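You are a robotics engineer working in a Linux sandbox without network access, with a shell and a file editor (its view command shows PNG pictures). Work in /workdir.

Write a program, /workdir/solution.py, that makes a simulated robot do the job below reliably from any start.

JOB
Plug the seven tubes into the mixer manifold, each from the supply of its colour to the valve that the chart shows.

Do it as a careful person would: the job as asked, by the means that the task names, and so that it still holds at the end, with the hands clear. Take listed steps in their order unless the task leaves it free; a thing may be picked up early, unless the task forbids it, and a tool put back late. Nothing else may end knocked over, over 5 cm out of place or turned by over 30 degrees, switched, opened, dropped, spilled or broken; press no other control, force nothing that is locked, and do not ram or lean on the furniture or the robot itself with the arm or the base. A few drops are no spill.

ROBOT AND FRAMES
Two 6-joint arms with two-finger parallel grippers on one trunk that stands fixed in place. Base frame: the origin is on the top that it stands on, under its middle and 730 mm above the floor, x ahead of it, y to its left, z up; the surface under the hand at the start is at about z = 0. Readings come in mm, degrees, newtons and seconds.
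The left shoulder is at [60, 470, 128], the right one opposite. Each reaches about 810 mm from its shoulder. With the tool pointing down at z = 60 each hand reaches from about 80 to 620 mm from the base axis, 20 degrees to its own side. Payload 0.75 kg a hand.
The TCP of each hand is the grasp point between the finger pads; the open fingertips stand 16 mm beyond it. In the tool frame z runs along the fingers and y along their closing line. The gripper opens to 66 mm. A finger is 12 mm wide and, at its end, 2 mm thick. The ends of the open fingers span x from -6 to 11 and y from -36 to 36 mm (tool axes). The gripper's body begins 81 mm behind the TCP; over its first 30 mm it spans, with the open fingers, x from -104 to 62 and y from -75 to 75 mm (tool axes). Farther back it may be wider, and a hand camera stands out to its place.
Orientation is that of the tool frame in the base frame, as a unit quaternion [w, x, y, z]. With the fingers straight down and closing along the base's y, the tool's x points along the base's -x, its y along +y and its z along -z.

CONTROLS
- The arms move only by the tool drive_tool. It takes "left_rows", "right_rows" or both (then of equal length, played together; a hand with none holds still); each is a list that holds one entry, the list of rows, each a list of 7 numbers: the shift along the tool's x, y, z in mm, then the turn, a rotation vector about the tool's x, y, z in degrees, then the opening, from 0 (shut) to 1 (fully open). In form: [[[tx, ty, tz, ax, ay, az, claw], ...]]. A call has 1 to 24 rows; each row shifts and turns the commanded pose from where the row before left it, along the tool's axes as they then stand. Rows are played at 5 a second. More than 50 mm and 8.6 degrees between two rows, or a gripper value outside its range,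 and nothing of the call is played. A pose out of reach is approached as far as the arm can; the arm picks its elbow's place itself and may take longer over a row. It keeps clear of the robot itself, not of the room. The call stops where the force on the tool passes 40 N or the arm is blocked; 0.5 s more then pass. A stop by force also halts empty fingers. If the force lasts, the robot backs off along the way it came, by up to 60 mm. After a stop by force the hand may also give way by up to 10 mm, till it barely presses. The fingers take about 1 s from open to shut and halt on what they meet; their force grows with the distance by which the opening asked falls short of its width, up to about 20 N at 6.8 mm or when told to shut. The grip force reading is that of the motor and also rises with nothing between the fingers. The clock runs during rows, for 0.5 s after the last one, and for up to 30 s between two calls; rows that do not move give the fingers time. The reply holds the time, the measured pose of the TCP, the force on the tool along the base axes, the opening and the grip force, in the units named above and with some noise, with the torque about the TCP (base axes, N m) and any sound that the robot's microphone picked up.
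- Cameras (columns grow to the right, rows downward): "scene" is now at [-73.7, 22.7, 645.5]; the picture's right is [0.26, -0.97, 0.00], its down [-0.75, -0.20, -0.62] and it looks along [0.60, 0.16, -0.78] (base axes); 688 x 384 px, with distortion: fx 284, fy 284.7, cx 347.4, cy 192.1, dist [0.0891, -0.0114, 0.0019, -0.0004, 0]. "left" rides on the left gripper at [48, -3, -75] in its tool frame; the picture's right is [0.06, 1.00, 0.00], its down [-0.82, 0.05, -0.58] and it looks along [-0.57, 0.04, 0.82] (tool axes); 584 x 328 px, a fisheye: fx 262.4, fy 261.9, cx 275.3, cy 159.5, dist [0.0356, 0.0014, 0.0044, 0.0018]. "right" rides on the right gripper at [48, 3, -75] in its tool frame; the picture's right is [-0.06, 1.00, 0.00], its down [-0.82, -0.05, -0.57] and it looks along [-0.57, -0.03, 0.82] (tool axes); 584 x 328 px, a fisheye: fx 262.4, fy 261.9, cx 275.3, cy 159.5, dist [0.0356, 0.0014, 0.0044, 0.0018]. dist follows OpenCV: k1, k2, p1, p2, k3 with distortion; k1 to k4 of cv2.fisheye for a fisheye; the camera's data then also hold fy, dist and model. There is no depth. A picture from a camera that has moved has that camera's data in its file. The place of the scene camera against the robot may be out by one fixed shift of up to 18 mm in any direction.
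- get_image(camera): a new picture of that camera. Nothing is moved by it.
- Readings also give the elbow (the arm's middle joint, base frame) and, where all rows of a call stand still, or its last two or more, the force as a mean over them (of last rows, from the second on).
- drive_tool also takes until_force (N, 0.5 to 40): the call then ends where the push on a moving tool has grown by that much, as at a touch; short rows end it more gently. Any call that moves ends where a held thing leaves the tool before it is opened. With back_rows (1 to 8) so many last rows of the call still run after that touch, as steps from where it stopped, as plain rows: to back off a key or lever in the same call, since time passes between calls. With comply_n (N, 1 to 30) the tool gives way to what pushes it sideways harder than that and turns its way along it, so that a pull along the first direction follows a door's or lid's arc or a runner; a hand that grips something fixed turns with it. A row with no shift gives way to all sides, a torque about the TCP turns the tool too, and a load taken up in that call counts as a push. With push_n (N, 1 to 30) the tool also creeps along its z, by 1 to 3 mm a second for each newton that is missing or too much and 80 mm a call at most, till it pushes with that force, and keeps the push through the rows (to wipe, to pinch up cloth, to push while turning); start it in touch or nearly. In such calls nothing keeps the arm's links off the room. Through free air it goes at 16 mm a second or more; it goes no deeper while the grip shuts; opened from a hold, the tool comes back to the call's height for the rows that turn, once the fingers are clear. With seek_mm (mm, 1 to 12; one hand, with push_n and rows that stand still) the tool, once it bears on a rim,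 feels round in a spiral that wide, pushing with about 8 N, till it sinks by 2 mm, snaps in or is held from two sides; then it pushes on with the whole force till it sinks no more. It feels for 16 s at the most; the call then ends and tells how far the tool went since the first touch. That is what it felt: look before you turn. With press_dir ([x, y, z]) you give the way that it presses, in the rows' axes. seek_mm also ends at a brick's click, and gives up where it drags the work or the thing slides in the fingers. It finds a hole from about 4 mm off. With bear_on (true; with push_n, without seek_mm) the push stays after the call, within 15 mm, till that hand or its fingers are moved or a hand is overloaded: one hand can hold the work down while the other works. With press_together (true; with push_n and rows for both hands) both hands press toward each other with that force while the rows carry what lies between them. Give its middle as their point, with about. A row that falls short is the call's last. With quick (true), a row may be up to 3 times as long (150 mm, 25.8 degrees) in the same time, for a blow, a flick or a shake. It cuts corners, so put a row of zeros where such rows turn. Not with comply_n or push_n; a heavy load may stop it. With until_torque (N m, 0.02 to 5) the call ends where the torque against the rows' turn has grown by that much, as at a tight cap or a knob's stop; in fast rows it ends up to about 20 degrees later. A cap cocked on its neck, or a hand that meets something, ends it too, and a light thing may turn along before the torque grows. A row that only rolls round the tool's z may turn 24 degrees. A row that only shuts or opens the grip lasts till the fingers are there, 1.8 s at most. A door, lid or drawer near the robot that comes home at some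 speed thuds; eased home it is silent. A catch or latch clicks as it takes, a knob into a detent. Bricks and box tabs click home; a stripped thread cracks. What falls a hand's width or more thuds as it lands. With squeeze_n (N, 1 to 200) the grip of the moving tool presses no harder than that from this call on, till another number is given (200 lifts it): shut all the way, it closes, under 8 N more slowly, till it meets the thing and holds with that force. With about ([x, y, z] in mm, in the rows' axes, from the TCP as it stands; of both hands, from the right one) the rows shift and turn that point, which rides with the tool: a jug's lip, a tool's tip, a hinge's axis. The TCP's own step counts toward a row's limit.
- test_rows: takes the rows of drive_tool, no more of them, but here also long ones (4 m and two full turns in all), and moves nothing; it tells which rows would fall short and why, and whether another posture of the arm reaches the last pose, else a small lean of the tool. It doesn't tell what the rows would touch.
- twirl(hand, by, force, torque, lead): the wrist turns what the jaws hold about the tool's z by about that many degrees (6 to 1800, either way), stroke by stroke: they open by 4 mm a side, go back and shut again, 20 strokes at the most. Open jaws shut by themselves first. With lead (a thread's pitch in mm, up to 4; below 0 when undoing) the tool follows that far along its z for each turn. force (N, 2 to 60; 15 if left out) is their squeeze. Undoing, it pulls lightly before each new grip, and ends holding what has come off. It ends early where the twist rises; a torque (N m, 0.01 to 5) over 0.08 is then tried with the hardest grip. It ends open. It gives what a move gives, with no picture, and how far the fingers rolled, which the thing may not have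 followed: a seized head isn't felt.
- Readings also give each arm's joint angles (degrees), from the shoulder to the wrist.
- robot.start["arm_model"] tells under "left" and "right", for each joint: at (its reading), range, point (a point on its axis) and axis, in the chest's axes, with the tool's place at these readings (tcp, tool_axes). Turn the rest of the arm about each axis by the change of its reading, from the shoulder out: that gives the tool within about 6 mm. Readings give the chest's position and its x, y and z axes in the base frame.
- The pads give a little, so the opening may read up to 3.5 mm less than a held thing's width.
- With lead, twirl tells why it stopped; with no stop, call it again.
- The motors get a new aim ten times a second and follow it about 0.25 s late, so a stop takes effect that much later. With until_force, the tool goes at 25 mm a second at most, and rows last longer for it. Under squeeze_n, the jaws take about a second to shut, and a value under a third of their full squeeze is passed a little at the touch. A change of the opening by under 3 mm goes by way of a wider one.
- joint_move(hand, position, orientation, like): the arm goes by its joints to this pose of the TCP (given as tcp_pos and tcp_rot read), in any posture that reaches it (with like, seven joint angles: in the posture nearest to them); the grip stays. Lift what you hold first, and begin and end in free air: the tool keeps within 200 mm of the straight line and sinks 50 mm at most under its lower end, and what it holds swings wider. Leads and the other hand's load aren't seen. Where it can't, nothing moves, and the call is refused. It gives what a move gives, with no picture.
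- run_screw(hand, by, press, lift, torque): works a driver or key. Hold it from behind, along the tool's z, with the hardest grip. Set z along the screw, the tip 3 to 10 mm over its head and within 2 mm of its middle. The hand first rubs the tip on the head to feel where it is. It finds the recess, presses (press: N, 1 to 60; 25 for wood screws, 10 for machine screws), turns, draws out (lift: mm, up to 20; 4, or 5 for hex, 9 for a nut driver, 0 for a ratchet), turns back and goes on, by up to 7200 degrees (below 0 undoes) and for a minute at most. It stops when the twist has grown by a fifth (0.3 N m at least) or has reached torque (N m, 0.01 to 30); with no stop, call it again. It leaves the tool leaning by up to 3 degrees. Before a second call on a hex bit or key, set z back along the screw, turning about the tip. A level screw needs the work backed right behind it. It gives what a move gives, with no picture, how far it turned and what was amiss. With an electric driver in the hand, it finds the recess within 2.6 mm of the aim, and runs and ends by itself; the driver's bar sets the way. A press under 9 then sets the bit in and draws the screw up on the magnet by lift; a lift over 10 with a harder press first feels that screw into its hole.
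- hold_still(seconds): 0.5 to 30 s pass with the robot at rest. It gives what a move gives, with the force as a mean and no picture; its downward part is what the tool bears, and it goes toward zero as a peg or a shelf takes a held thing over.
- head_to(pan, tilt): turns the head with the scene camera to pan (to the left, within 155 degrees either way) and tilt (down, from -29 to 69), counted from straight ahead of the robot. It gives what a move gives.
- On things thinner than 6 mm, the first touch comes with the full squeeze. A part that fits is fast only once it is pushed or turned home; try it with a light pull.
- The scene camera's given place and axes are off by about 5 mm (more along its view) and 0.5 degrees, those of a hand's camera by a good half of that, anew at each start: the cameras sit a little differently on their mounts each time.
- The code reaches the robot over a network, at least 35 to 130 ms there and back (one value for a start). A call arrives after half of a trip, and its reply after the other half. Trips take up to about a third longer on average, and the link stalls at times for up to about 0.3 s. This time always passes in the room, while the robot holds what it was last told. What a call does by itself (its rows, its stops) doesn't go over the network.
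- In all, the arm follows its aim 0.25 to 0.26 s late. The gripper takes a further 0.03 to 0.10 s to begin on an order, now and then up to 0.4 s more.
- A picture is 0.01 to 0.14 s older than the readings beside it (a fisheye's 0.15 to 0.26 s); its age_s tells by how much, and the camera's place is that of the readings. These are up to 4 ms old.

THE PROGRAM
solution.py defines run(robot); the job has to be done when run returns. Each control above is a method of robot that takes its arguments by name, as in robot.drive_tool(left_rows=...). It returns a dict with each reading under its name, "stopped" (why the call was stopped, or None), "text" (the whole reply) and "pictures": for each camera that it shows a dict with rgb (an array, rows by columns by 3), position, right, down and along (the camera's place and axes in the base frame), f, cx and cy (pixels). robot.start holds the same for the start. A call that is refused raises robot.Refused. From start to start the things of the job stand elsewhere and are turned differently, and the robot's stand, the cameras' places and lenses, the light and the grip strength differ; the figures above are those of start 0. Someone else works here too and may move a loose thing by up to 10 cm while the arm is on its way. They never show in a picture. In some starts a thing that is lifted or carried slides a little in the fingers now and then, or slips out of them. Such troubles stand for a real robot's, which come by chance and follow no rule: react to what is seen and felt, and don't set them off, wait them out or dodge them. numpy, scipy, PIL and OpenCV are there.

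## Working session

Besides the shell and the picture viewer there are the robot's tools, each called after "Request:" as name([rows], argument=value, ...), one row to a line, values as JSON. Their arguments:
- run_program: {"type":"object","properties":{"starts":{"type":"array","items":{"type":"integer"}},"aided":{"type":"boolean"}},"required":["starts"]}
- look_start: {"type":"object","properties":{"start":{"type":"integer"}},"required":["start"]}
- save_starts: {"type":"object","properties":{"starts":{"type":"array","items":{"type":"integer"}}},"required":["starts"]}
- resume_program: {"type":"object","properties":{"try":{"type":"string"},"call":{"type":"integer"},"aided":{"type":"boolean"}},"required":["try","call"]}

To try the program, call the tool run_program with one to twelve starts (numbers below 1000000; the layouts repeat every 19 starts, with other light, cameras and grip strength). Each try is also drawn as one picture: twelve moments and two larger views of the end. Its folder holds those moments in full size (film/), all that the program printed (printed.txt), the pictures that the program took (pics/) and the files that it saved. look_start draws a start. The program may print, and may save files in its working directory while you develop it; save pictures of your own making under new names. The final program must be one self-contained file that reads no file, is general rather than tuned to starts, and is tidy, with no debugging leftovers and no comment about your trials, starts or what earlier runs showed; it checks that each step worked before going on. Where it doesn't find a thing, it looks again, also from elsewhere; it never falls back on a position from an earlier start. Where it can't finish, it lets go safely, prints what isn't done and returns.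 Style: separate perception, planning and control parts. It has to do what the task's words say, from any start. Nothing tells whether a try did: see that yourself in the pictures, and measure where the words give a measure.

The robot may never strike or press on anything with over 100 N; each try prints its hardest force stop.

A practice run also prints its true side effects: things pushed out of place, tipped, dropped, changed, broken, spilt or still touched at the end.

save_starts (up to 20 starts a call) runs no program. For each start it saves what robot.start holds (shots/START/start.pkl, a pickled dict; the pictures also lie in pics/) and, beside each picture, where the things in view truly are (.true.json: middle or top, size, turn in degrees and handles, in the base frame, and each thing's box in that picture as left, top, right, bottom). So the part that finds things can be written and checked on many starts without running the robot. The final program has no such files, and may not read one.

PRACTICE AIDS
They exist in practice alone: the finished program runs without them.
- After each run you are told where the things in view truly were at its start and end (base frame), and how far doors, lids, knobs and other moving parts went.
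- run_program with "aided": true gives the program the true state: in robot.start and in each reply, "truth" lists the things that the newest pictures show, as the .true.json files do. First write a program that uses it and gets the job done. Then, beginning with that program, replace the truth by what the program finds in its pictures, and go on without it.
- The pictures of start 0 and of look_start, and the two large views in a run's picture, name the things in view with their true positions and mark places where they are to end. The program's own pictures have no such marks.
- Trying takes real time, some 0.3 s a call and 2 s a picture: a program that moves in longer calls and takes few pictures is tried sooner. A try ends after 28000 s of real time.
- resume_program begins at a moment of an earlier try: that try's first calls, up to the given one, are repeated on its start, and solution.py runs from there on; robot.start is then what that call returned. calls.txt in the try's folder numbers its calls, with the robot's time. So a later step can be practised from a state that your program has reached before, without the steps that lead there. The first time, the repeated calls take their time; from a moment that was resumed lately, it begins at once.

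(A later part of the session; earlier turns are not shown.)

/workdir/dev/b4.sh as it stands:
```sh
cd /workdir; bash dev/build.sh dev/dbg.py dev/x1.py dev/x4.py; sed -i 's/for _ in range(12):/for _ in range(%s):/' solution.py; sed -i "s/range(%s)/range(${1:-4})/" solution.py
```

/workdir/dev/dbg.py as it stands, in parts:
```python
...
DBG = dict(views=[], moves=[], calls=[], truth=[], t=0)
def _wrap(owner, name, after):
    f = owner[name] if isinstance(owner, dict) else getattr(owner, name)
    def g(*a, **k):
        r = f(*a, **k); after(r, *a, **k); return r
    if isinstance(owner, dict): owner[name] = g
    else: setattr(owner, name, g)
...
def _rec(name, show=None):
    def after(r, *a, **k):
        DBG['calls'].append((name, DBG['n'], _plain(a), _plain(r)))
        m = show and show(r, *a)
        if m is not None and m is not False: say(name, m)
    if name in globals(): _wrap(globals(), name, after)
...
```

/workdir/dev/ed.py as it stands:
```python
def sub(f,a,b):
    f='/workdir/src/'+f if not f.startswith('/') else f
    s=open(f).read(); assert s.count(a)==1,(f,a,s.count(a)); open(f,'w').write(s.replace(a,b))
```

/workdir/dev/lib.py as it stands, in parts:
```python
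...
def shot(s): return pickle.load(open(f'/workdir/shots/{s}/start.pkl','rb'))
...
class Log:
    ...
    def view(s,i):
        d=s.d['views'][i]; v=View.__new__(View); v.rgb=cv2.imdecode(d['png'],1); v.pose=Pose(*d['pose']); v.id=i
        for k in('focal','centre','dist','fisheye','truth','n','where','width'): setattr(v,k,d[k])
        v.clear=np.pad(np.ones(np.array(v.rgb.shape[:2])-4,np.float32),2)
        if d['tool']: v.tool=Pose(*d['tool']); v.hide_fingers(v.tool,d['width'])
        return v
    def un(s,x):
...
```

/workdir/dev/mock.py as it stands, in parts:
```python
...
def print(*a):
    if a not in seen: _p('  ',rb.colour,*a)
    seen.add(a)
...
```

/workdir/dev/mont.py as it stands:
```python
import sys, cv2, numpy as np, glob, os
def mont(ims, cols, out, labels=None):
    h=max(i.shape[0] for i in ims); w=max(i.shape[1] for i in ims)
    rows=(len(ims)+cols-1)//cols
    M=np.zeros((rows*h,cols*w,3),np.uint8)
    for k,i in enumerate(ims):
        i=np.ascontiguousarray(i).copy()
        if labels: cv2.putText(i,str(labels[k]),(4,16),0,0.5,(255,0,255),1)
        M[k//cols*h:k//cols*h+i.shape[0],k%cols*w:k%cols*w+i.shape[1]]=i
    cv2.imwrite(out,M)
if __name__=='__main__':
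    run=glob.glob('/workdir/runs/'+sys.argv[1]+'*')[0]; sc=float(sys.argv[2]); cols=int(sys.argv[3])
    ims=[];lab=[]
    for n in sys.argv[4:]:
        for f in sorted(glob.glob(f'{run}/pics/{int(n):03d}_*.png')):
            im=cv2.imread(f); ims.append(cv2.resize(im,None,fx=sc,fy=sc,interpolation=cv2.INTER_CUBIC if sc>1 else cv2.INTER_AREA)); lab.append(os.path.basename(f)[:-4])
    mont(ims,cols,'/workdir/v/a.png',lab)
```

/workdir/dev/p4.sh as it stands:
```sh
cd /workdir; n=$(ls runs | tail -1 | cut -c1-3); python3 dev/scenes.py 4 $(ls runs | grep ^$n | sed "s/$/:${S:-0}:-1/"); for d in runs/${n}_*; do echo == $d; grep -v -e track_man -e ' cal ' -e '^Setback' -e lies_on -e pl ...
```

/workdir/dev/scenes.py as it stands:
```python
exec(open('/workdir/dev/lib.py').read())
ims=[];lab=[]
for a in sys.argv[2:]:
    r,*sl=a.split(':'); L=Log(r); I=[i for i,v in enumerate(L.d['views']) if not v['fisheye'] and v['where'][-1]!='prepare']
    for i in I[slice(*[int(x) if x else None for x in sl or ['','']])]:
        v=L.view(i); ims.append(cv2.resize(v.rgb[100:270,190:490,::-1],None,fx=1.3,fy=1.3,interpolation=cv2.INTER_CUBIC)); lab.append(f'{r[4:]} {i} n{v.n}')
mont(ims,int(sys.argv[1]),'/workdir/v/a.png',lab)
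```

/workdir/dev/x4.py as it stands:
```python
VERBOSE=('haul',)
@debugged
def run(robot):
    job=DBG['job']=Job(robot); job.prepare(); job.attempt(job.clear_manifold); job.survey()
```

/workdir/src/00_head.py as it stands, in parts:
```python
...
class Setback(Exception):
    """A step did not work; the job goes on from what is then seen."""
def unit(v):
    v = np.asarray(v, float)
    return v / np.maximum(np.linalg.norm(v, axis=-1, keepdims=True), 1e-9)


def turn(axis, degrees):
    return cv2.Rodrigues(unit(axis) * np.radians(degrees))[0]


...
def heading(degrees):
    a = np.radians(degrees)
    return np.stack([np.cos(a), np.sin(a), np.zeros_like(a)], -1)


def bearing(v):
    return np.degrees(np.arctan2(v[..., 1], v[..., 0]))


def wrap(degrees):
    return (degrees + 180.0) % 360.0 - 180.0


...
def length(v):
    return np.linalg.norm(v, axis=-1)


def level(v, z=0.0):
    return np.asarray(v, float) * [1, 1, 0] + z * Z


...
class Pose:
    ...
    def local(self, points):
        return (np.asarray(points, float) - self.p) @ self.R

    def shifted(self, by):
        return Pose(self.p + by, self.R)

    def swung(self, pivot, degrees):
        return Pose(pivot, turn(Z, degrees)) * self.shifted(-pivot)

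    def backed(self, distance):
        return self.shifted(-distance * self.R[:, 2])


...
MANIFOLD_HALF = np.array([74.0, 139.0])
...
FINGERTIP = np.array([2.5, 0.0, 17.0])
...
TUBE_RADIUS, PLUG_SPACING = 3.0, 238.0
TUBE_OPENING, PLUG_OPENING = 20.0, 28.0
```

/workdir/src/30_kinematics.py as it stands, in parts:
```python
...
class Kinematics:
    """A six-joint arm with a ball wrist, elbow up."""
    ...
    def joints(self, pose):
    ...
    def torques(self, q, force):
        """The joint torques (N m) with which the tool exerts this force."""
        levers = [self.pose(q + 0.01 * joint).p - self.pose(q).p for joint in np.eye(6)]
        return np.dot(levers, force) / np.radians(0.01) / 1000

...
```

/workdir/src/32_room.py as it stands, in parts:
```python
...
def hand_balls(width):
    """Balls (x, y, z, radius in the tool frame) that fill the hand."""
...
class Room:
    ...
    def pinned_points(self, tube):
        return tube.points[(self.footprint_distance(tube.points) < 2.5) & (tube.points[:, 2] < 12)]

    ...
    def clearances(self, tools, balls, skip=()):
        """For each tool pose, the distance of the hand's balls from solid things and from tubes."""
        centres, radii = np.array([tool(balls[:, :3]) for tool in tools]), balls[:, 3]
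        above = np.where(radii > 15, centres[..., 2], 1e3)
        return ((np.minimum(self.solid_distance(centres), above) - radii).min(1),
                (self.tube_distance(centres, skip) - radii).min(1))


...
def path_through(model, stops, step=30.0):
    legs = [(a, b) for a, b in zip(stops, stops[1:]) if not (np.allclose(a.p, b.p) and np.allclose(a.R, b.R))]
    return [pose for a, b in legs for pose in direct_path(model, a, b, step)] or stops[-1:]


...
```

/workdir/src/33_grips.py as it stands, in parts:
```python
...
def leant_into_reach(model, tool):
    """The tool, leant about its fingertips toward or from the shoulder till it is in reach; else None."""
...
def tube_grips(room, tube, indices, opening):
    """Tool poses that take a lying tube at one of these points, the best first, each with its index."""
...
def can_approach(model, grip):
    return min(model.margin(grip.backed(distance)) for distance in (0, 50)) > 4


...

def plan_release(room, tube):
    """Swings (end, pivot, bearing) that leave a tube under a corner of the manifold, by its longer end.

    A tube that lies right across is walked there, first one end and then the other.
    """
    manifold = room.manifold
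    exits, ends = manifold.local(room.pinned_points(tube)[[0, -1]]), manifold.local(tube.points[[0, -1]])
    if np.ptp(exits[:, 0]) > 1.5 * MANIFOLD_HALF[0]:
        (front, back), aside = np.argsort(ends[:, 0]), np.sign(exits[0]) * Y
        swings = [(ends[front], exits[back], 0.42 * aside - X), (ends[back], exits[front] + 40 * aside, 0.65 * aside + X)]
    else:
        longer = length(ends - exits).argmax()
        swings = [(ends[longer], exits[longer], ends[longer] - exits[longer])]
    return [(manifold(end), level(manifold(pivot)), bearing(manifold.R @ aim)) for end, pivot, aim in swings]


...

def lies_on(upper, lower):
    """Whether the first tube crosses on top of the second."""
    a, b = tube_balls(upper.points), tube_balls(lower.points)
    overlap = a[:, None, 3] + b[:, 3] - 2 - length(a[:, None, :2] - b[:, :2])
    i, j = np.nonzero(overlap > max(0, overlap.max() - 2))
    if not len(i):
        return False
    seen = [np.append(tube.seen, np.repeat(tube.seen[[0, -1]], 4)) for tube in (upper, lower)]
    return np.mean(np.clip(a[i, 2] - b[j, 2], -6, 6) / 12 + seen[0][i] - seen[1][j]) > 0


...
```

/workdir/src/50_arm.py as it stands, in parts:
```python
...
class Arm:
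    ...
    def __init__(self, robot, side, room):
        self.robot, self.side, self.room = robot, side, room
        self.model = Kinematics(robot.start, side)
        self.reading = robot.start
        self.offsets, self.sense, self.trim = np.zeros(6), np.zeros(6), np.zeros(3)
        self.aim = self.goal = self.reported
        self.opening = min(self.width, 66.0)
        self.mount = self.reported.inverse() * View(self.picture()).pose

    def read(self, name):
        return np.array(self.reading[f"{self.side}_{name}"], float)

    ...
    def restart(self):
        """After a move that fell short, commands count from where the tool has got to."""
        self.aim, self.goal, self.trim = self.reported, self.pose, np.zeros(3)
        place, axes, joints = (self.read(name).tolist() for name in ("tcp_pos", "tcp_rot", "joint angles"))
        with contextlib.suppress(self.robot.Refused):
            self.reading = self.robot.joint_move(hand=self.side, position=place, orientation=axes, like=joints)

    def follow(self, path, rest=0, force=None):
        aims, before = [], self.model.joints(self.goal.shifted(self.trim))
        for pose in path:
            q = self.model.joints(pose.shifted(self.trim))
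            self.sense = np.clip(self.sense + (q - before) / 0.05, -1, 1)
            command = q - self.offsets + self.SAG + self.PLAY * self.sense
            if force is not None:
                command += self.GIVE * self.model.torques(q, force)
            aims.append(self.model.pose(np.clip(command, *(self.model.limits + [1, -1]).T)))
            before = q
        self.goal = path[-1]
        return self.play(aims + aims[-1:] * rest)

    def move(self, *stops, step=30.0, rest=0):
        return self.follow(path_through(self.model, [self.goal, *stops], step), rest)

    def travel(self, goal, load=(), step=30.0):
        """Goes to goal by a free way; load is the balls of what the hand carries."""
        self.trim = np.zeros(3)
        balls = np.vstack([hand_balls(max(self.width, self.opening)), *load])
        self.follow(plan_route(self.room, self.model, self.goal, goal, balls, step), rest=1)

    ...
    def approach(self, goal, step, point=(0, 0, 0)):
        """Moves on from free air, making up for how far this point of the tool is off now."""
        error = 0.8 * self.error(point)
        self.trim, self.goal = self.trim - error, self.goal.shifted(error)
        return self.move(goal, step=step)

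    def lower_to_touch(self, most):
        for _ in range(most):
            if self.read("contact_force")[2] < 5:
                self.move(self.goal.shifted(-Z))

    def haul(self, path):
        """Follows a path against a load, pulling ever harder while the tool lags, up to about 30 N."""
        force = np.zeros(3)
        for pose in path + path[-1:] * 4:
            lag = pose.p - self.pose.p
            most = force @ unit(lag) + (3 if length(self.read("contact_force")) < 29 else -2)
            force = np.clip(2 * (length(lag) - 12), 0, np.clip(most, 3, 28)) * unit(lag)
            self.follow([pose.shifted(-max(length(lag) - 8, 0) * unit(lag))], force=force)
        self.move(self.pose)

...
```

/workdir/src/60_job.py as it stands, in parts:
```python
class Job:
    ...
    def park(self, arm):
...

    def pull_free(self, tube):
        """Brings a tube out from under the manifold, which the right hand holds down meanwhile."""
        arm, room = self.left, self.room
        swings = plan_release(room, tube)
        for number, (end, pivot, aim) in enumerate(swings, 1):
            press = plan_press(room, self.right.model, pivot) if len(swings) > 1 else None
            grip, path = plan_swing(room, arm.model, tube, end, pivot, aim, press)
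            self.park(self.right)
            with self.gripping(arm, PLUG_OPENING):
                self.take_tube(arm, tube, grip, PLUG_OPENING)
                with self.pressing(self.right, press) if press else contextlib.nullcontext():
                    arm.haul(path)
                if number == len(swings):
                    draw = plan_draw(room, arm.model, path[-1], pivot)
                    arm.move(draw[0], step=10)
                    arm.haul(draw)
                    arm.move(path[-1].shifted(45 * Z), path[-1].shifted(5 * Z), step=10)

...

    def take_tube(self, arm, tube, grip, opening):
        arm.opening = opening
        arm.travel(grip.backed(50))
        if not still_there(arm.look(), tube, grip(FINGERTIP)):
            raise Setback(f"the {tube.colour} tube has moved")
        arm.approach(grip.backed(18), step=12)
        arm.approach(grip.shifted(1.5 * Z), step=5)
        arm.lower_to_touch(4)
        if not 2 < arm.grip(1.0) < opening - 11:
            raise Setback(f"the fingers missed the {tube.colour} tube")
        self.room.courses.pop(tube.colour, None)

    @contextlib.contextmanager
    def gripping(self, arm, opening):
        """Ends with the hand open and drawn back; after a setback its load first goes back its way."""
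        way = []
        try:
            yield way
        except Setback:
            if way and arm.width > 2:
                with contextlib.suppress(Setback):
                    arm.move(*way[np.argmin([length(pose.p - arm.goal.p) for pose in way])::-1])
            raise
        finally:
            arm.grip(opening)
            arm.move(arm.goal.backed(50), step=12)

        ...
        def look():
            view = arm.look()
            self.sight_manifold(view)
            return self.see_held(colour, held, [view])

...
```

View /workdir/v/a.png

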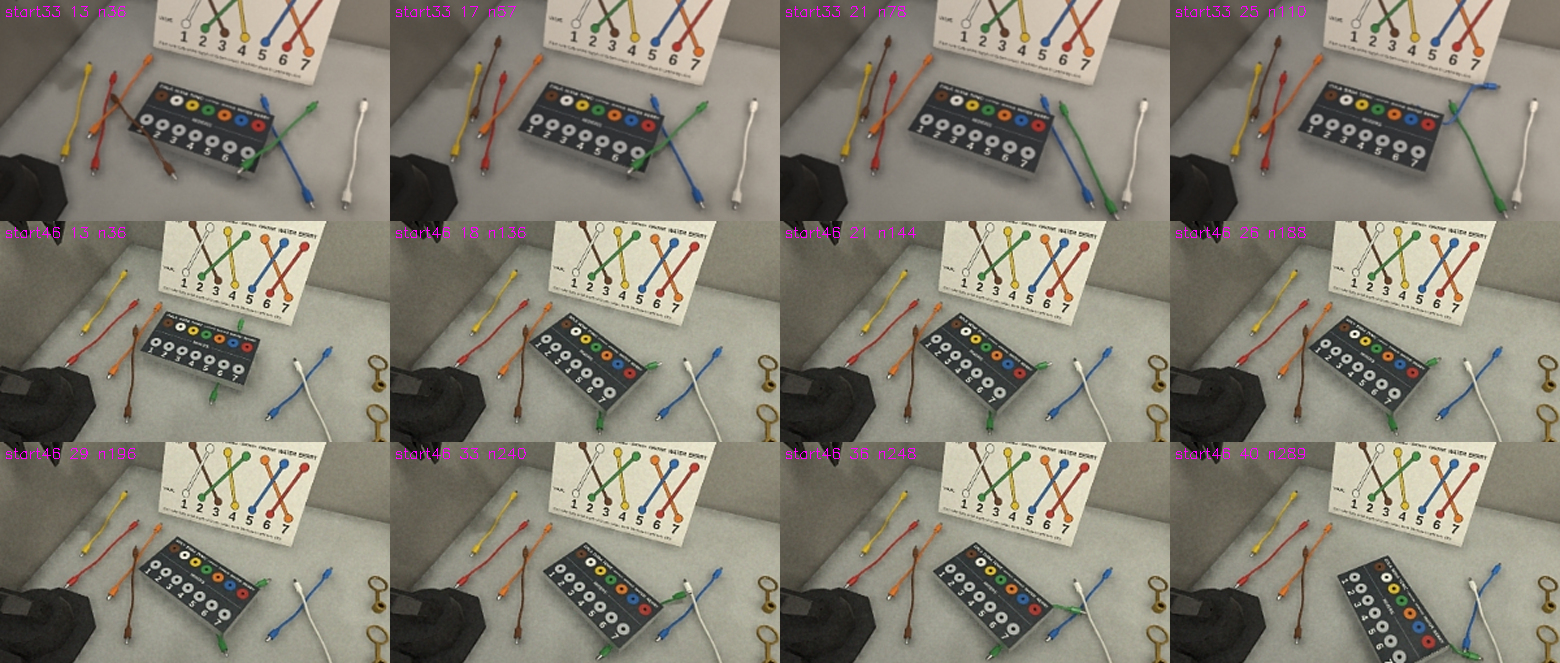

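```bash
cd /workdir && d=runs/$(ls runs | tail -1); python3 - $d <<'E'
import cv2,glob,sys,numpy as np
f=sorted(glob.glob(sys.argv[1]+'/pics/*right.png'))[-2:]
ims=[cv2.resize(cv2.imread(x)[::-1,::-1][110:300,160:460],None,fx=2.6,fy=2.6,interpolation=cv2.INTER_CUBIC) for x in f]
ims=[(255*(i/255.)**0.6).astype(np.uint8) for i in ims]
cv2.imwrite('v/a.png',np.hstack(ims[:2]))
E
```

```text
(no output)
```

View /workdir/v/a.png

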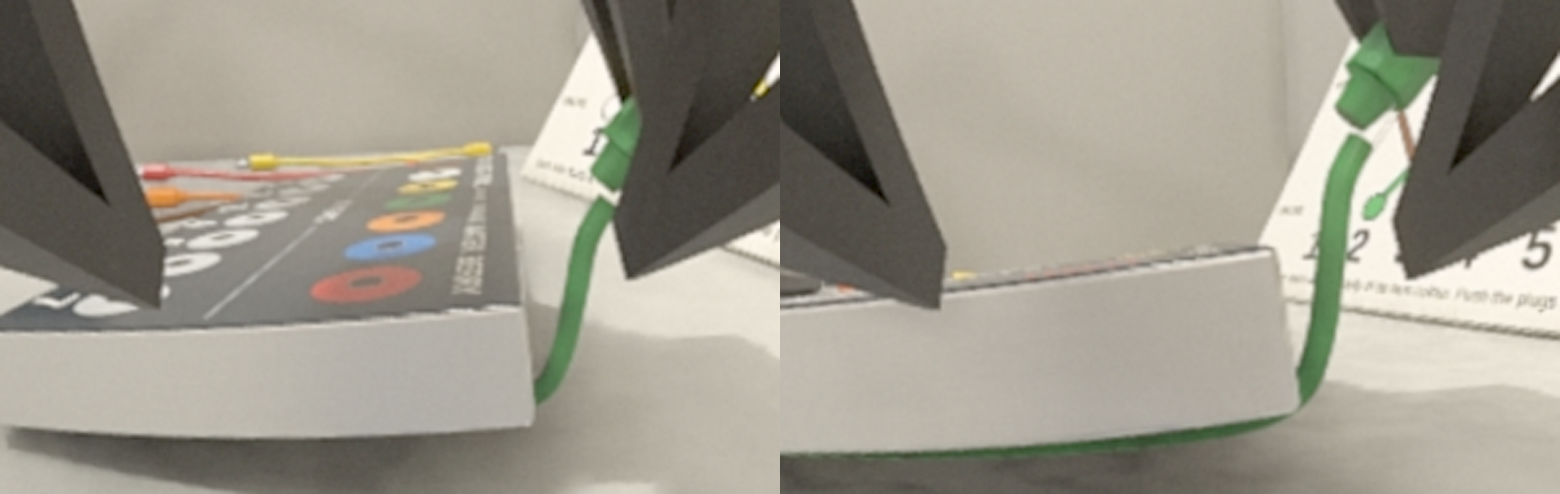

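```bash
cd /workdir && mkdir -p keep/src_030 && cp src/* keep/src_030/ && python3 - <<'E'
import re
p='src/33_grips.py'; s=open(p).read()
a=s.index('def plan_release'); b=s.index('def lies_on')
s=s[:a]+'''def plan_release(room, model, tube):
    """For a tube under the manifold: a grip on one end, a low swing, and a draw steeply upward.

    The swing brings a tube that lies right across round to the manifold's short side. Drawn up
    there, it lifts that side a little, which takes the weight off the rest of it.
    """
    manifold = room.manifold
    exits, ends = level(room.pinned_points(tube)[[0, -1]]), tube.points[[0, -1]]
    inside = manifold.local(exits)
    outward = manifold.R[:, 1] * np.sign(inside[0, 1])
    if np.ptp(inside[:, 0]) > 1.5 * MANIFOLD_HALF[0]:
        end, edge = inside[:, 0].argmin(), level(manifold.p + MANIFOLD_HALF[1] * outward)
        angle = wrap(bearing(outward - 0.45 * manifold.R[:, 0]) - bearing(ends[end] - exits[1 - end]))
    else:
        end = length(ends - exits).argmax()
        edge, angle = exits[end], 0.0
    up = unit(outward + 4 * Z)
    for grip, _ in tube_grips(room, tube, np.flatnonzero(length(tube.points - ends[end]) < 30), PLUG_OPENING):
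        height = grip(FINGERTIP)[2]
        swing = [grip.swung(exits[1 - end], part).shifted((4 - height) * Z)
                 for part in np.linspace(0, angle, int(abs(angle) / 2) + 1)]
        free = swing[-1](FINGERTIP) - edge
        draw = [swing[-1].shifted(far * up - free) for far in np.arange(length(free) - 20, PLUG_SPACING + 40, 20)]
        swing, draw = ([leant_into_reach(model, pose) for pose in path] for path in (swing, draw))
        if (all(swing + draw) and can_approach(model, grip) and room.clearances(swing, hand_balls(6))[0].min() > 2
                and np.abs(np.diff([model.joints(pose) for pose in swing + draw], axis=0)).max() < 90):
            return grip.shifted(min(height, 4) * Z), swing, draw
    raise Setback(f"the {tube.colour} tube cannot be drawn from under the manifold")


'''+s[b:]
open(p,'w').write(s)
p='src/60_job.py'; s=open(p).read()
a=s.index('    def pull_free'); b=s.index('    def take_tube')
s=s[:a]+'''    def pull_free(self, tube):
        """Draws a tube out from under the manifold and lays it down beside it."""
        arm = self.left
        grip, swing, draw = plan_release(self.room, arm.model, tube)
        self.park(self.right)
        with self.gripping(arm, PLUG_OPENING) as way:
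            self.take_tube(arm, tube, grip, PLUG_OPENING)
            arm.haul(swing)
            way += [swing[-1], swing[-1].shifted(40 * Z), draw[0]]
            arm.move(*way[1:], step=6)
            for pose in draw:
                with contextlib.suppress(Setback):
                    arm.move(pose, step=2)
            arm.move(*way[1::-1], step=10)

'''+s[b:]
open(p,'w').write(s)
p='src/50_arm.py'; s=open(p).read()
s=s.replace("< 29 else -2)","< 24 else -2)").replace("np.clip(most, 3, 28)","np.clip(most, 3, 20)").replace("about 30 N","about 25 N")
open(p,'w').write(s)
p='dev/dbg.py'; s=open(p).read()
s=re.sub(r"_rec\('plan_release'.*\n","_rec('plan_release', lambda r, room, m, t: '%s grip %s z %s end %s draw %s..%s M %s %.0f' % (t.colour, r[0].p, r[0].R[:, 2] * 10, r[1][-1].p, r[2][0].p, r[2][-1].p, room.manifold.p, bearing(room.manifold.R[:, 0])))\n",s)
open(p,'w').write(s)
E
sed -i "s/VERBOSE=('haul',)/VERBOSE=('pull_free',)/" dev/x4.py; sed -i 's#;s/ err \\\[\[^\]\]\*\\\]//#;s/ o \\[.*//#' dev/p4.sh; cat dev/p4.sh | cut -c250-; bash dev/b4.sh 3
```

```text
-s ' ' | tr -d "'" | sed 's/SETBACK \[[a-z_, ]*\]//;s/ o \[.*//' | cut -c1-170 | awk -v k=${1:-3} '($3!="l" && $3!="r") || NR%k==0'; done
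1820 solution.py
```

Request:
run_program(starts=[46,33], aided=true)

```text
start 46: the program ran to its end; ended at 153 s after 101 calls; force stops 1, the hardest at 40 N; side effects: none; picture: runs/032_start46/film.png
truly, at the start (base frame, mm): brown tube middle [220.0, 338.0, 6.0]; brown plug middle [109.0, 288.0, 7.0], turned 114.0 degrees; brown plug middle [331.0, 388.0, 8.0], turned 115.0 degrees; white tube middle [267.0, -118.0, 6.0]; white plug middle [160.0, -176.0, 7.0], turned 118.0 degrees; white plug middle [374.0, -58.0, 8.0], turned 120.0 degrees; yellow tube middle [409.0, 530.0, 5.0]; yellow plug middle [287.0, 522.0, 7.0], turned 94.0 degrees; yellow plug middle [531.0, 538.0, 7.0], turned 94.0 degrees; green tube middle [329.0, 115.0, 6.0]; green plug middle [207.0, 115.0, 21.0], turned 89.0 degrees; green plug middle [453.0, 115.0, 18.0], turned 94.0 degrees; orange tube middle [315.0, 374.0, 5.0]; orange plug middle [193.0, 379.0, 7.0], turned 88.0 degrees; orange plug middle [437.0, 369.0, 7.0], turned 88.0 degrees; blue tube middle [331.0, -79.0, 5.0]
truly, at the end (base frame, mm): brown tube middle [220.0, 338.0, 6.0]; brown plug middle [109.0, 288.0, 7.0], turned 114.0 degrees; brown plug middle [331.0, 388.0, 8.0], turned 115.0 degrees; white tube middle [267.0, -118.0, 6.0]; white plug middle [160.0, -176.0, 7.0], turned 118.0 degrees; white plug middle [374.0, -58.0, 8.0], turned 120.0 degrees; yellow tube middle [409.0, 530.0, 5.0]; yellow plug middle [287.0, 522.0, 7.0], turned 94.0 degrees; yellow plug middle [531.0, 538.0, 7.0], turned 94.0 degrees; green plug middle [331.0, -48.0, 9.0], turned 165.0 degrees; green plug middle [484.0, 111.0, 10.0], turned 114.0 degrees; orange tube middle [315.0, 374.0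, 5.0]; orange plug middle [193.0, 379.0, 7.0], turned 88.0 degrees; orange plug middle [437.0, 369.0, 7.0], turned 88.0 degrees; blue tube middle [331.0, -79.0, 5.0]; blue plug middle [221.0, -25.0, 7.0], turned 62.0 degrees

start 33: the program ran to its end; ended at 223 s after 113 calls; force stops 0; side effects: none; picture: runs/032_start33/film.png
truly, at the start (base frame, mm): brown tube middle [288.0, 309.0, 30.0]; brown plug middle [224.0, 210.0, 11.0], turned 138.0 degrees; brown plug middle [355.0, 407.0, 11.0], turned 152.0 degrees; white tube middle [405.0, -131.0, 5.0]; white plug middle [284.0, -126.0, 7.0], turned 87.0 degrees; white plug middle [527.0, -137.0, 7.0], turned 87.0 degrees; yellow tube middle [307.0, 474.0, 5.0]; yellow plug middle [192.0, 433.0, 7.0], turned 110.0 degrees; yellow plug middle [422.0, 516.0, 7.0], turned 110.0 degrees; green tube middle [375.0, 18.0, 24.0]; green plug middle [266.0, 69.0, 43.0], turned 67.0 degrees; green plug middle [486.0, -30.0, 9.0], turned 69.0 degrees; orange tube middle [382.0, 397.0, 5.0]; orange plug middle [261.0, 406.0, 8.0], turned 84.0 degrees; orange plug middle [504.0, 390.0, 7.0], turned 88.0 degrees; blue tube middle [362.0, 10.0, 4.0]
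truly, at the end (base frame, mm): brown tube middle [412.0, 487.0, 7.0]; brown plug middle [296.0, 448.0, 8.0], turned -70.0 degrees; brown plug middle [529.0, 523.0, 8.0], turned -75.0 degrees; white tube middle [405.0, -131.0, 5.0]; white plug middle [284.0, -126.0, 7.0], turned 87.0 degrees; white plug middle [527.0, -137.0, 7.0], turned 87.0 degrees; yellow tube middle [307.0, 474.0, 5.0]; yellow plug middle [192.0, 433.0, 7.0], turned 110.0 degrees; yellow plug middle [422.0, 516.0, 7.0], turned 110.0 degrees; green tube middle [360.0, -36.0, 5.0]; green plug middle [256.0, -101.0, 8.0], turned -61.0 degrees; green plug middle [461.0, 31.0, 9.0], turned -52.0 degrees; orange tube middle [382.0, 397.0, 6.0]; orange plug middle [261.0, 406.0, 8.0], turned 85.0 degrees; orange plug middle [504.0, 390.0, 7.0], turned 88.0 degrees; blue tube middle [356.0, -5.0, 11.0]
```

```bash
cd /workdir && bash dev/p4.sh 2 | head -90
```

```text
== runs/032_start33
[82 160] plan_release blue grip [277.5 -51.3 17. ] z [ 0. 0. -10.] end [277.5 -51.3 21. ] draw [400.1 7.3 146.6]..[395.6 -22. 280.4] M [344.4 183.2 33. ] -2
[84 168] l [277.5 -51.3 67. ] err [ 3.1 1.2 -4.5] F [-0.2 -0.6 1.2] w 27.9
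[87 171] l [277.5 -51.3 18.5] err [-0.2 0.4 -0.2] F [ 1.2 -1.5 1.8] w 27.9
[89 172] l [277.5 -51.3 16.5] err [-0. 0.1 -1.2] F [-0.9 -0.6 1.5] w 27.9
[91 174] l [277.5 -51.3 15.5] err [-0.1 -0.1 -0.5] F [ 1.9 -2.5 6.8] w 12.7
[93 176] l [277.5 -51.3 21. ] err [-0.5 0.9 -3.4] F [ 1.8 -5.1 -2.4] w 12.7
[95 178] l [277.5 -51.3 21. ] err [-0.7 0.7 -2.7] F [ 2.2 -4.7 -2.3] w 12.7
[97 180] l [277. -50.8 18.6] err [-0.5 1.2 0.1] F [-2.5 7. -0.3] w 12.7
[100 189] l [400.1 7.3 146.6] err [-4. -3.4 -3.3] F [ 3.8 -7.2 -0.7] w 12.7
[102 194] l [398. -0.1 184.7] err [ -1.1 -3.6 -44.6] F [ 14.8 -22.9 -0.3] w 12.7
[104 199] l [397.7 -9.7 223.5] err [-3.2 -0.2 -0.1] F [-5.4 7.3 -4. ] w 12.7
[106 205] l [395.8 -17.1 261. ] err [-3.2 -0.9 -1.2] F [-4.4 6.2 -3.3] w 12.7
[109 215] l [277.5 -51.3 21. ] err [-3.2 -0.4 -2.4] F [ 1. -3.1 1.5] w 12.7
[111 218] l [277.5 -51.3 71. ] err [-3.2 -0.6 -5.3] F [ 0.7 0.2 -2. ] w 27.6
[113 223] real 183.49876236915588
 
== runs/032_start46
[40 81] plan_release green grip [227.6 113.9 17. ] z [ 0. 0. -10.] end [325.4 -46.9 21. ] draw [334.7 33.3 94.8]..[330.1 -5.1 268. ] M [340.1 189.3 33.9] -2
[41 84] l [227.6 113.9 67. ] err [ 0.3 2.2 -2.3] F [ 1.4 -4.9 -1.2] w 27.9
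[44 87] l [227.6 113.9 18.5] err [0.8 0.2 0.3] F [ 0.5 -0.6 2.5] w 27.9
[46 89] l [227.6 113.9 16.5] err [0.6 0.4 0.1] F [-0.2 0.6 8.8] w 27.9
[48 91] l [227.6 113.9 21. ] err [ 2.3 0.5 -1.8] F [ 1.5 -1.2 -7. ] w 11.6
[50 93] l [228.1 102.7 20.8] err [ 2.6 3.1 -1.6] F [-0.9 6. -2. ] w 11.6
[52 94] l [230. 93.8 20. ] err [ 3. 2.8 -1.6] F [-3.5 6.6 -1.9] w 11.6
[54 96] l [232.8 84.1 19.5] err [ 3.6 0.9 -0.6] F [-0.4 10.5 -2. ] w 11.6
[56 98] l [236.1 72.5 19.2] err [ 3.4 0.4 -1.4] F [-0.8 12.4 -4.1] w 11.6
[58 99] l [238.8 60.5 19.4] err [ 4.2 0.3 -1.7] F [-1. 12.7 -2. ] w 11.6
[60 101] l [243.5 49.2 18.8] err [ 3.8 0.7 -1.4] F [-1.4 11.6 -3.1] w 11.6
[62 103] l [248.4 37.2 18.9] err [ 4. 1.9 -2.5] F [-2.2 13.9 -2.7] w 11.6
[64 104] l [254.7 27.7 18.8] err [ 5.2 3.6 -2.3] F [-3.2 18.4 -1.5] w 11.6
[66 106] l [262.7 17.9 19.1] err [ 4.5 4.9 -2.5] F [-2. 18.2 -2.3] w 11.6
[68 108] l [270.1 9.5 18.9] err [ 5.4 1.9 -1.9] F [-0.9 20.4 -4.3] w 11.6
[70 110] l [277.5 -0.9 18.5] err [ 5.5 3.4 -2. ] F [-2.8 19.1 -3. ] w 11.6
[72 111] l [285.9 -10.7 19.1] err [ 5.1 5. -2.5] F [-3.7 21.1 -0.3] w 11.6
[74 113] l [295. -18.9 18.7] err [ 4.5 4.2 -2.2] F [-6.1 20.6 -0.4] w 11.6
[76 115] l [303.9 -25.8 18.6] err [ 5.9 3.7 -2.2] F [-6.6 21.7 -3. ] w 11.6
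[78 116] l [314.2 -33.7 18.7] err [ 3.6 4.7 -2.3] F [-9.2 22.8 0. ] w 11.6
[80 118] l [323.7 -39.3 18.7] err [ 1.4 5.9 -2.1] F [-11.1 22.8 2.8] w 11.6
[82 120] l [326.2 -42.4 19.4] err [ 1.4 7.2 -2.6] F [-12.1 23.9 4.7] w 11.6
[84 122] l [326.2 -42.7 19.5] err [ 1.4 7.3 -2.7] F [-10.9 23.5 4.5] w 11.6
[87 126]  the left arm fell short: stopped in row 13 (left hand): the force on the tool passed its limit at 40 N (the readings are from after the stop); the commanded pos
[89 128] l [325.4 -46.9 21. ] err [-3.7 0.4 -4.3] F [ 3. -4.4 0.9] w 27.5
[101 152] real 144.06069326400757
 
```

View /workdir/v/a.png

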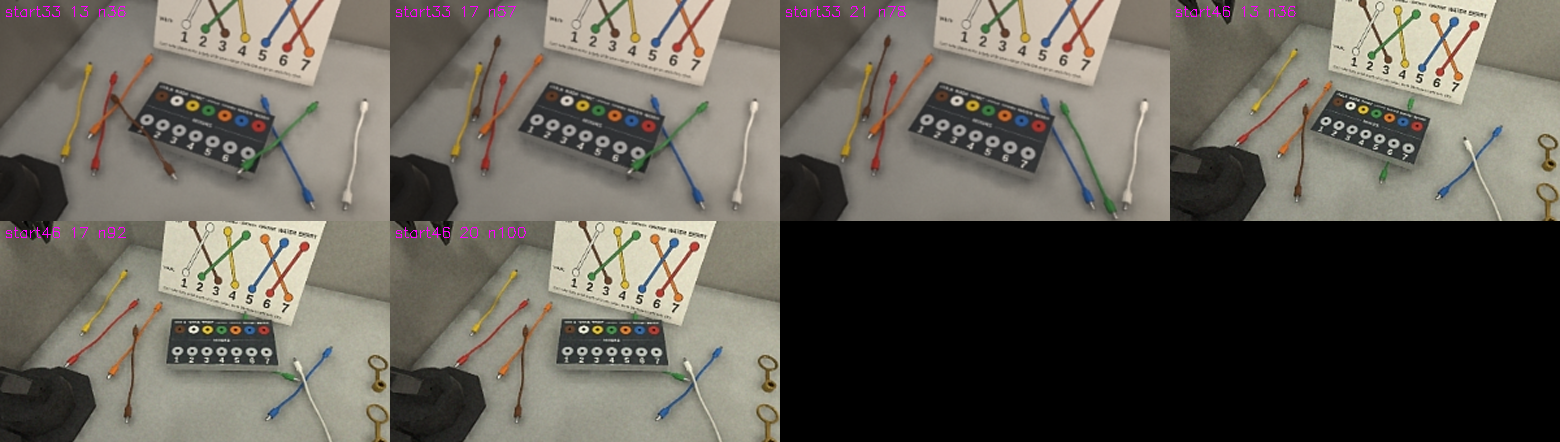

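```bash
cd /workdir && mkdir -p keep/src_032 && cp src/* keep/src_032/ && python3 - <<'E'
import re
exec(open('dev/ed.py').read())
p='src/33_grips.py'; s=open(p).read()
a=s.index('def plan_release'); b=s.index('def lies_on')
s=s[:a]+'''def plan_pry(room, model):
    """The open right hand with its lower fingertip under the manifold's right side."""
    R = room.manifold.R @ turn(X, -35) @ np.column_stack([-X, Z, Y])
    pry = Pose(level(room.manifold((5 - MANIFOLD_HALF[1]) * Y)) - R @ (FINGERTIP - 36 * Y), R)
    if not can_approach(model, pry):
        raise Setback("the manifold cannot be raised")
    return pry


def plan_draw(room, model, tube):
    """A grip on the front end of a tube under the manifold, and stops that draw it out to the right."""
    exits = room.pinned_points(tube)[[0, -1]]
    front = -int(exits[:, 0].argmin())
    way = room.manifold.R @ heading(-115)
    angle = wrap(bearing(way) - bearing(tube.points[front] - exits[front]))
    for grip, _ in tube_grips(room, tube, np.flatnonzero(length(tube.points - tube.points[front]) < 20), PLUG_OPENING):
        turned = grip.swung(grip(FINGERTIP), angle).shifted(40 * room.manifold.R @ heading(-150))
        stops = [grip, turned.shifted(10 * Z), turned.shifted(220 * way + 20 * Z), turned.shifted(230 * way + 5 * Z)]
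        if (can_approach(model, grip) and min(map(model.margin, stops)) > 4
                and np.abs(np.diff([model.joints(stop) for stop in stops], axis=0)).max() < 120):
            return stops
    raise Setback(f"the {tube.colour} tube cannot be drawn from under the manifold")


'''+s[b:]
open(p,'w').write(s)
p='src/60_job.py'; s=open(p).read()
a=s.index('    def pull_free'); b=s.index('    def take_tube')
s=s[:a]+'''    def pull_free(self, tube):
        """Draws out a tube that lies right across under the manifold."""
        grip, *stops = plan_draw(self.room, self.left.model, tube)
        pry = plan_pry(self.room, self.right.model)
        with self.gripping(self.left, PLUG_OPENING):
            self.take_tube(self.left, tube, grip, PLUG_OPENING)
            with self.manifold_raised(pry):
                self.left.move(*stops, step=6)

    @contextlib.contextmanager
    def manifold_raised(self, pry):
        """The right hand holds one side of the manifold up on a fingertip, and sets it down again."""
        arm, inward = self.right, unit(level(pry.R[:, 2]))
        ready, load = pry.shifted(4 * Z - 14 * inward), 4 * inward + 14 * Z
        arm.opening = 66.0
        arm.travel(ready.backed(40))
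        arm.approach(ready, step=5)
        arm.lower_to_touch(8)
        under = arm.goal.shifted(14 * inward)
        try:
            arm.move(under, step=2, force=4 * inward)
            arm.follow([under] * 6, force=load)
            arm.move(under.shifted(30 * Z + 2 * inward), step=2, force=load)
            if arm.read("contact_force")[2] > -10:
                raise Setback("the manifold slipped off the fingertip")
            yield
        finally:
            arm.move(under, step=2, force=arm.force)
            arm.follow([under] * 6)
            arm.move(ready, ready.backed(40), step=5)

'''+s[b:]
open(p,'w').write(s)
sub('50_arm.py','''    def follow(self, path, rest=0, force=None):
        aims, before = [], self.model.joints(self.goal.shifted(self.trim))
        for pose in path:
''','''    def follow(self, path, rest=0, force=(0, 0, 0)):
        """Follows true poses, while the force that the tool exerts changes evenly to the given one."""
        aims, before = [], self.model.joints(self.goal.shifted(self.trim))
        for pose, push in zip(path, np.linspace(self.force, force, len(path) + 1)[1:]):
''')
sub('50_arm.py','''self.PLAY * self.sense
            if force is not None:
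                command += self.GIVE * self.model.torques(q, force)
''','''self.PLAY * self.sense + self.GIVE * self.model.torques(q, push)
''')
sub('50_arm.py','self.goal = path[-1]\n','self.goal, self.force = path[-1], force\n')
sub('50_arm.py','''step=30.0, rest=0):
        return self.follow(path_through(self.model, [self.goal, *stops], step), rest)''','''step=30.0, rest=0, force=(0, 0, 0)):
        return self.follow(path_through(self.model, [self.goal, *stops], step), rest, force)''')
sub('50_arm.py','self.offsets, self.sense, self.trim = np.zeros(6), np.zeros(6), np.zeros(3)','self.offsets, self.sense, self.trim, self.force = np.zeros(6), np.zeros(6), np.zeros(3), np.zeros(3)')
sub('50_arm.py','self.aim, self.goal, self.trim = self.reported, self.pose, np.zeros(3)','self.aim, self.goal, self.trim, self.force = self.reported, self.pose, np.zeros(3), np.zeros(3)')
p='src/50_arm.py'; s=open(p).read()
a=s.index('    def haul'); b=s.index('    def grip')
open(p,'w').write(s[:a]+s[b:])
sub('30_kinematics.py','''        levers = [self.pose(q + 0.01 * joint).p - self.pose(q).p for joint in np.eye(6)]
        return np.dot(levers, force) / np.radians(0.01) / 1000''','''        levers = [self.pose(q + 0.01 * joint).p for joint in np.eye(6)] - self.pose(q).p
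        return levers @ force / np.radians(0.01) / 1000''')
p='dev/dbg.py'; s=open(p).read()
s=re.sub(r"_rec\('plan_release'.*\n_rec\('plan_swing'.*\n","_rec('plan_draw', lambda r, room, m, t: '%s grip %s z %s end %s M %s %.0f' % (t.colour, r[0].p, r[0].R[:, 2] * 10, r[-1].p, room.manifold.p, bearing(room.manifold.R[:, 0])))\n",s)
open(p,'w').write(s)
E
cat > dev/t17.py <<'E'
exec(open('/workdir/dev/lib.py').read())
K={s:Kinematics(shot(0),s) for s in('left','right')}
cases=[]
for d in sorted(glob.glob('/workdir/runs/0[23][0-9]_*')):
    if int(d.split('start')[1])%19!=8: continue
    try: L=Log(os.path.basename(d))
    except Exception: continue
    for nm,n,a,r in L.d['calls']:
        if nm in('plan_pull','plan_release','plan_draw'):
            a=L.un(a); cases.append((L.name,a[0],[x for x in a if isinstance(x,Tube)][0])); break
for name,room,tube in cases:
    pry=plan_pry(room,K['right'])
    try:
        st=plan_draw(room,K['left'],tube)
        print(name,'gap %.1f'%(room.manifold(-139*Y)[2]-room.manifold(139*Y)[2]),K['right'].joints(pry).round(),np.ravel(room.clearances([pry.backed(14)],hand_balls(66),['green'])).round(),st[0](FINGERTIP).round(),st[0].R[:,2],st[-1].p.round(),K['left'].joints(st[-1]).round(),np.min(room.clearances(path_through(K['left'],st),hand_balls(14),['green']),axis=1).round())
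    except Setback as e: print('  ',e)
E
python3 dev/t17.py
cat >> dev/x4.py <<'E'

def _pic(r,arm,*a,**k):
    if any(f.name=='pull_free' for f in traceback.extract_stack()) and DBG['job'].right.goal.p[1]>-20: DBG['job'].right.look()
_wrap(Arm,'follow',_pic)
E
bash dev/b4.sh 2
```

```text
021_start8 gap 5.4 [ 53.  37.  89.  79.  29. -10.] [ 4. 33.] [231. 116.   0.] [ 0.  0. -1.] [  96. -107.   27.] [ 86.  55.  40.  -0.  85. 152.] [28. 48.]
022_start8 gap 5.8 [ 53.  37.  89.  79.  29. -10.] [ 4. 34.] [233. 116.   0.] [ 0.  0. -1.] [  97. -107.   27.] [ 86.  55.  40.  -0.  85. 152.] [27. 49.]
023_start27 gap 5.4 [ 53.  37.  89.  79.  29. -10.] [ 4. 34.] [233. 117.   3.] [ 0.  0. -1.] [  97. -107.   29.] [ 86.  55.  40.  -0.  85. 152.] [27. 51.]
023_start8 gap 5.3 [ 53.  37.  89.  79.  29. -10.] [ 4. 33.] [233. 116.   0.] [ 0.  0. -1.] [  97. -107.   27.] [ 86.  55.  40.  -0.  85. 152.] [27. 47.]
024_start8 gap 5.3 [ 54.  35.  92.  82.  27. -13.] [ 4. 33.] [225. 113.   0.] [ 0.  0. -1.] [  86. -108.   27.] [ 87.  55.  40.  -0.  85. 153.] [25. 50.]
025_start46 gap 5.4 [ 54.  35.  92.  82.  27. -13.] [ 4. 34.] [225. 113.   0.] [ 0.  0. -1.] [  85. -108.   27.] [ 88.  55.  40.  -0.  85. 153.] [24. 50.]
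026_start46 gap 5.3 [ 54.  35.  92.  82.  27. -13.] [ 4. 34.] [225. 113.   0.] [ 0.  0. -1.] [  85. -107.   27.] [ 88.  55.  41.  -0.  85. 151.] [24. 48.]
027_start46 gap 5.2 [ 54.  35.  92.  82.  27. -13.] [ 4. 34.] [225. 113.   0.] [ 0.  0. -1.] [  86. -107.   27.] [ 87.  55.  40.  -0.  85. 152.] [25. 49.]
028_start46 gap 4.7 [ 54.  35.  92.  83.  27. -13.] [ 4. 34.] [224. 114.   0.] [ 0.  0. -1.] [  84. -107.   26.] [ 88.  54.  41.  -0.  85. 152.] [23. 48.]
029_start46 gap 5.1 [ 54.  35.  92.  82.  27. -13.] [ 4. 34.] [225. 113.   0.] [ 0.  0. -1.] [  85. -107.   27.] [ 87.  55.  40.  -0.  85. 153.] [24. 49.]
030_start46 gap 4.9 [ 54.  35.  92.  82.  27. -13.] [ 4. 33.] [225. 114.   0.] [ 0.  0. -1.] [  86. -107.   27.] [ 87.  54.  41.  -0.  85. 151.] [24. 49.]
032_start46 gap 4.9 [ 54.  35.  92.  83.  27. -13.] [ 4. 33.] [225. 114.   0.] [ 0.  0. -1.] [  85. -107.   26.] [ 87.  54.  41.  -0.  85. 152.] [24. 49.]
1822 solution.py
```

Request:
run_program(starts=[46], aided=true)

```text
start 46: the program ran to its end; ended at 161 s after 91 calls; force stops 1, the hardest at 42 N; side effects: none; picture: runs/033_start46/film.png
truly, at the start (base frame, mm): brown tube middle [220.0, 338.0, 6.0]; brown plug middle [109.0, 288.0, 7.0], turned 114.0 degrees; brown plug middle [331.0, 388.0, 8.0], turned 115.0 degrees; white tube middle [267.0, -118.0, 6.0]; white plug middle [160.0, -176.0, 7.0], turned 118.0 degrees; white plug middle [374.0, -58.0, 8.0], turned 120.0 degrees; yellow tube middle [409.0, 530.0, 5.0]; yellow plug middle [287.0, 522.0, 7.0], turned 94.0 degrees; yellow plug middle [531.0, 538.0, 7.0], turned 94.0 degrees; green tube middle [329.0, 115.0, 6.0]; green plug middle [207.0, 115.0, 21.0], turned 89.0 degrees; green plug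 middle [453.0, 115.0, 18.0], turned 94.0 degrees; orange tube middle [315.0, 374.0, 5.0]; orange plug middle [193.0, 379.0, 7.0], turned 88.0 degrees; orange plug middle [437.0, 369.0, 7.0], turned 88.0 degrees; blue tube middle [331.0, -79.0, 5.0]
truly, at the end (base frame, mm): brown tube middle [220.0, 338.0, 6.0]; brown plug middle [109.0, 288.0, 7.0], turned 114.0 degrees; brown plug middle [331.0, 388.0, 8.0], turned 115.0 degrees; white tube middle [267.0, -116.0, 6.0]; white plug middle [161.0, -176.0, 7.0], turned 119.0 degrees; white plug middle [373.0, -56.0, 8.0], turned 120.0 degrees; yellow tube middle [409.0, 530.0, 5.0]; yellow plug middle [287.0, 522.0, 7.0], turned 94.0 degrees; yellow plug middle [531.0, 538.0, 7.0], turned 94.0 degrees; green tube middle [264.0, 30.0, 6.0]; green plug middle [180.0, -54.0, 15.0], turned 143.0 degrees; green plug middle [373.0, 65.0, 12.0], turned 88.0 degrees; orange tube middle [315.0, 374.0, 5.0]; orange plug middle [193.0, 379.0, 7.0], turned 88.0 degrees; orange plug middle [437.0, 369.0, 7.0], turned 88.0 degrees; blue tube middle [331.0, -79.0, 5.0]
```

```bash
cd /workdir && bash dev/p4.sh 1 | head -60; cat > dev/p5.py <<'E'
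exec(open('/workdir/dev/lib.py').read())
L=Log(sys.argv[1]); ims=[]
for i,d in enumerate(L.d['views']):
    if '_pic' in d['where'] or (not d['fisheye'] and i>12):
        v=L.view(i); im=np.ascontiguousarray(v.rgb[:,:,::-1])
        im=cv2.resize(np.rot90(im[20:250,60:420],1) if d['fisheye'] else im[100:380,280:460],(200,312),interpolation=cv2.INTER_AREA).copy()
        cv2.putText(im,str(d['n']),(3,14),0,.5,(255,0,255)); ims.append(im)
ims=ims[:16]; ims+=[0*ims[0]]*(-len(ims)%8)
cv2.imwrite('/workdir/v/a.png',np.vstack([np.hstack(ims[i:i+8]) for i in range(0,len(ims),8)]))
E
python3 dev/p5.py $(ls runs | tail -1)
```

```text
== runs/033_start46
[40 82] plan_draw green grip [229.2 113.7 17. ] z [ 0. 0. -10.] end [ 87.4 -107.5 26.7] M [340.2 189.4 33.7] -2
[41 84] l [229.2 113.7 67. ] err [ 1.3 1.7 -2.6] F [ 1.4 -4.9 -1.3] w 27.9
[43 86] l [229.2 113.7 35. ] err [ 0.2 2.4 -1.6] F [ 0.5 -0.8 1.9] w 27.9
[44 88] l [229.2 113.7 18.5] err [1.2 0.2 0.8] F [ 0.3 -0.6 2.3] w 27.9
[45 88] l [229.2 113.7 17.5] err [0.7 0. 0.4] F [ 0.4 -1.2 1.4] w 27.9
[46 89] l [229.2 113.7 16.5] err [ 0.9 -0.4 0.5] F [ 0. -0.9 1.7] w 27.9
[47 90] l [229.2 113.7 15.5] err [ 0.9 -0.3 1. ] F [0.8 0.1 6.8] w 27.9
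[48 91] l [229.2 113.7 15.5] err [ 0.5 -1.8 0.9] F [-0.5 -0.1 4.6] w 13.9
[49 95] r [336.4 16.6 66.7] err [ 1.2 -0.7 -5.1] F [-1.9 -3.1 1. ] w 66.0
[51 98] r [337.5 48.9 43.1] err [ 1.5 -1. 0.9] F [-2.2 -3.2 1.4] w 66.0
[53 99] r [337.5 48.9 42.1] err [ 2.2 -0.2 2. ] F [-1. -1.5 2.1] w 66.0
[55 100] r [337.5 48.9 41.1] err [2.3 0.1 2. ] F [-0.7 -0.4 1.8] w 66.0
[57 101] r [337.5 48.9 40.1] err [ 1.8 -0.5 1.2] F [ 0.2 -0.9 1. ] w 66.0
[59 102] r [337.5 48.9 39.1] err [ 1.3 -0.9 -0.3] F [-0.2 -1.4 2.5] w 66.0
[61 103] r [337.5 48.9 38.1] err [ 1.5 -0.9 0.8] F [-0.8 -1.6 3.3] w 66.0
[63 104] r [337.5 48.9 37.1] err [ 1.6 -0.9 1.8] F [ 0.3 -3.1 5. ] w 66.0
[65 106] r [338. 62.9 37.1] err [ 0. -1.3 1.6] F [ -4.5 -11. 5.7] w 66.0
[67 108] r [338. 62.9 37.1] err [ 1.2 -0.7 2.7] F [ -4.3 -11.1 -9.3] w 66.0
[69 112] r [338.1 64.9 67.1] err [ 1.2 -3.1 -25.9] F [ 2.9 -1.3 -21.5] w 66.0
[74 126]  the left arm fell short: stopped in row 7 (left hand): the arm was blocked; the commanded pose is now the measured one [ 75.2 45.8 0. 58.6 -2.2 82.2 146.3]
[76 130]  the right arm fell short: stopped in row 16 (right hand): the force on the tool passed its limit at 42 N (the readings are from after the stop); the commanded p
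[77 132] l [200.8 -45.4 21.4] err [ 2.4 1.6 -3.4] F [ 0. -0.9 -0.3] w 27.5
[78 133] l [198.3 -49.6 71.2] err [ 1. 0.1 -2.4] F [-0.7 0.5 -2.1] w 27.5
[91 160] real 146.06003332138062
 
```

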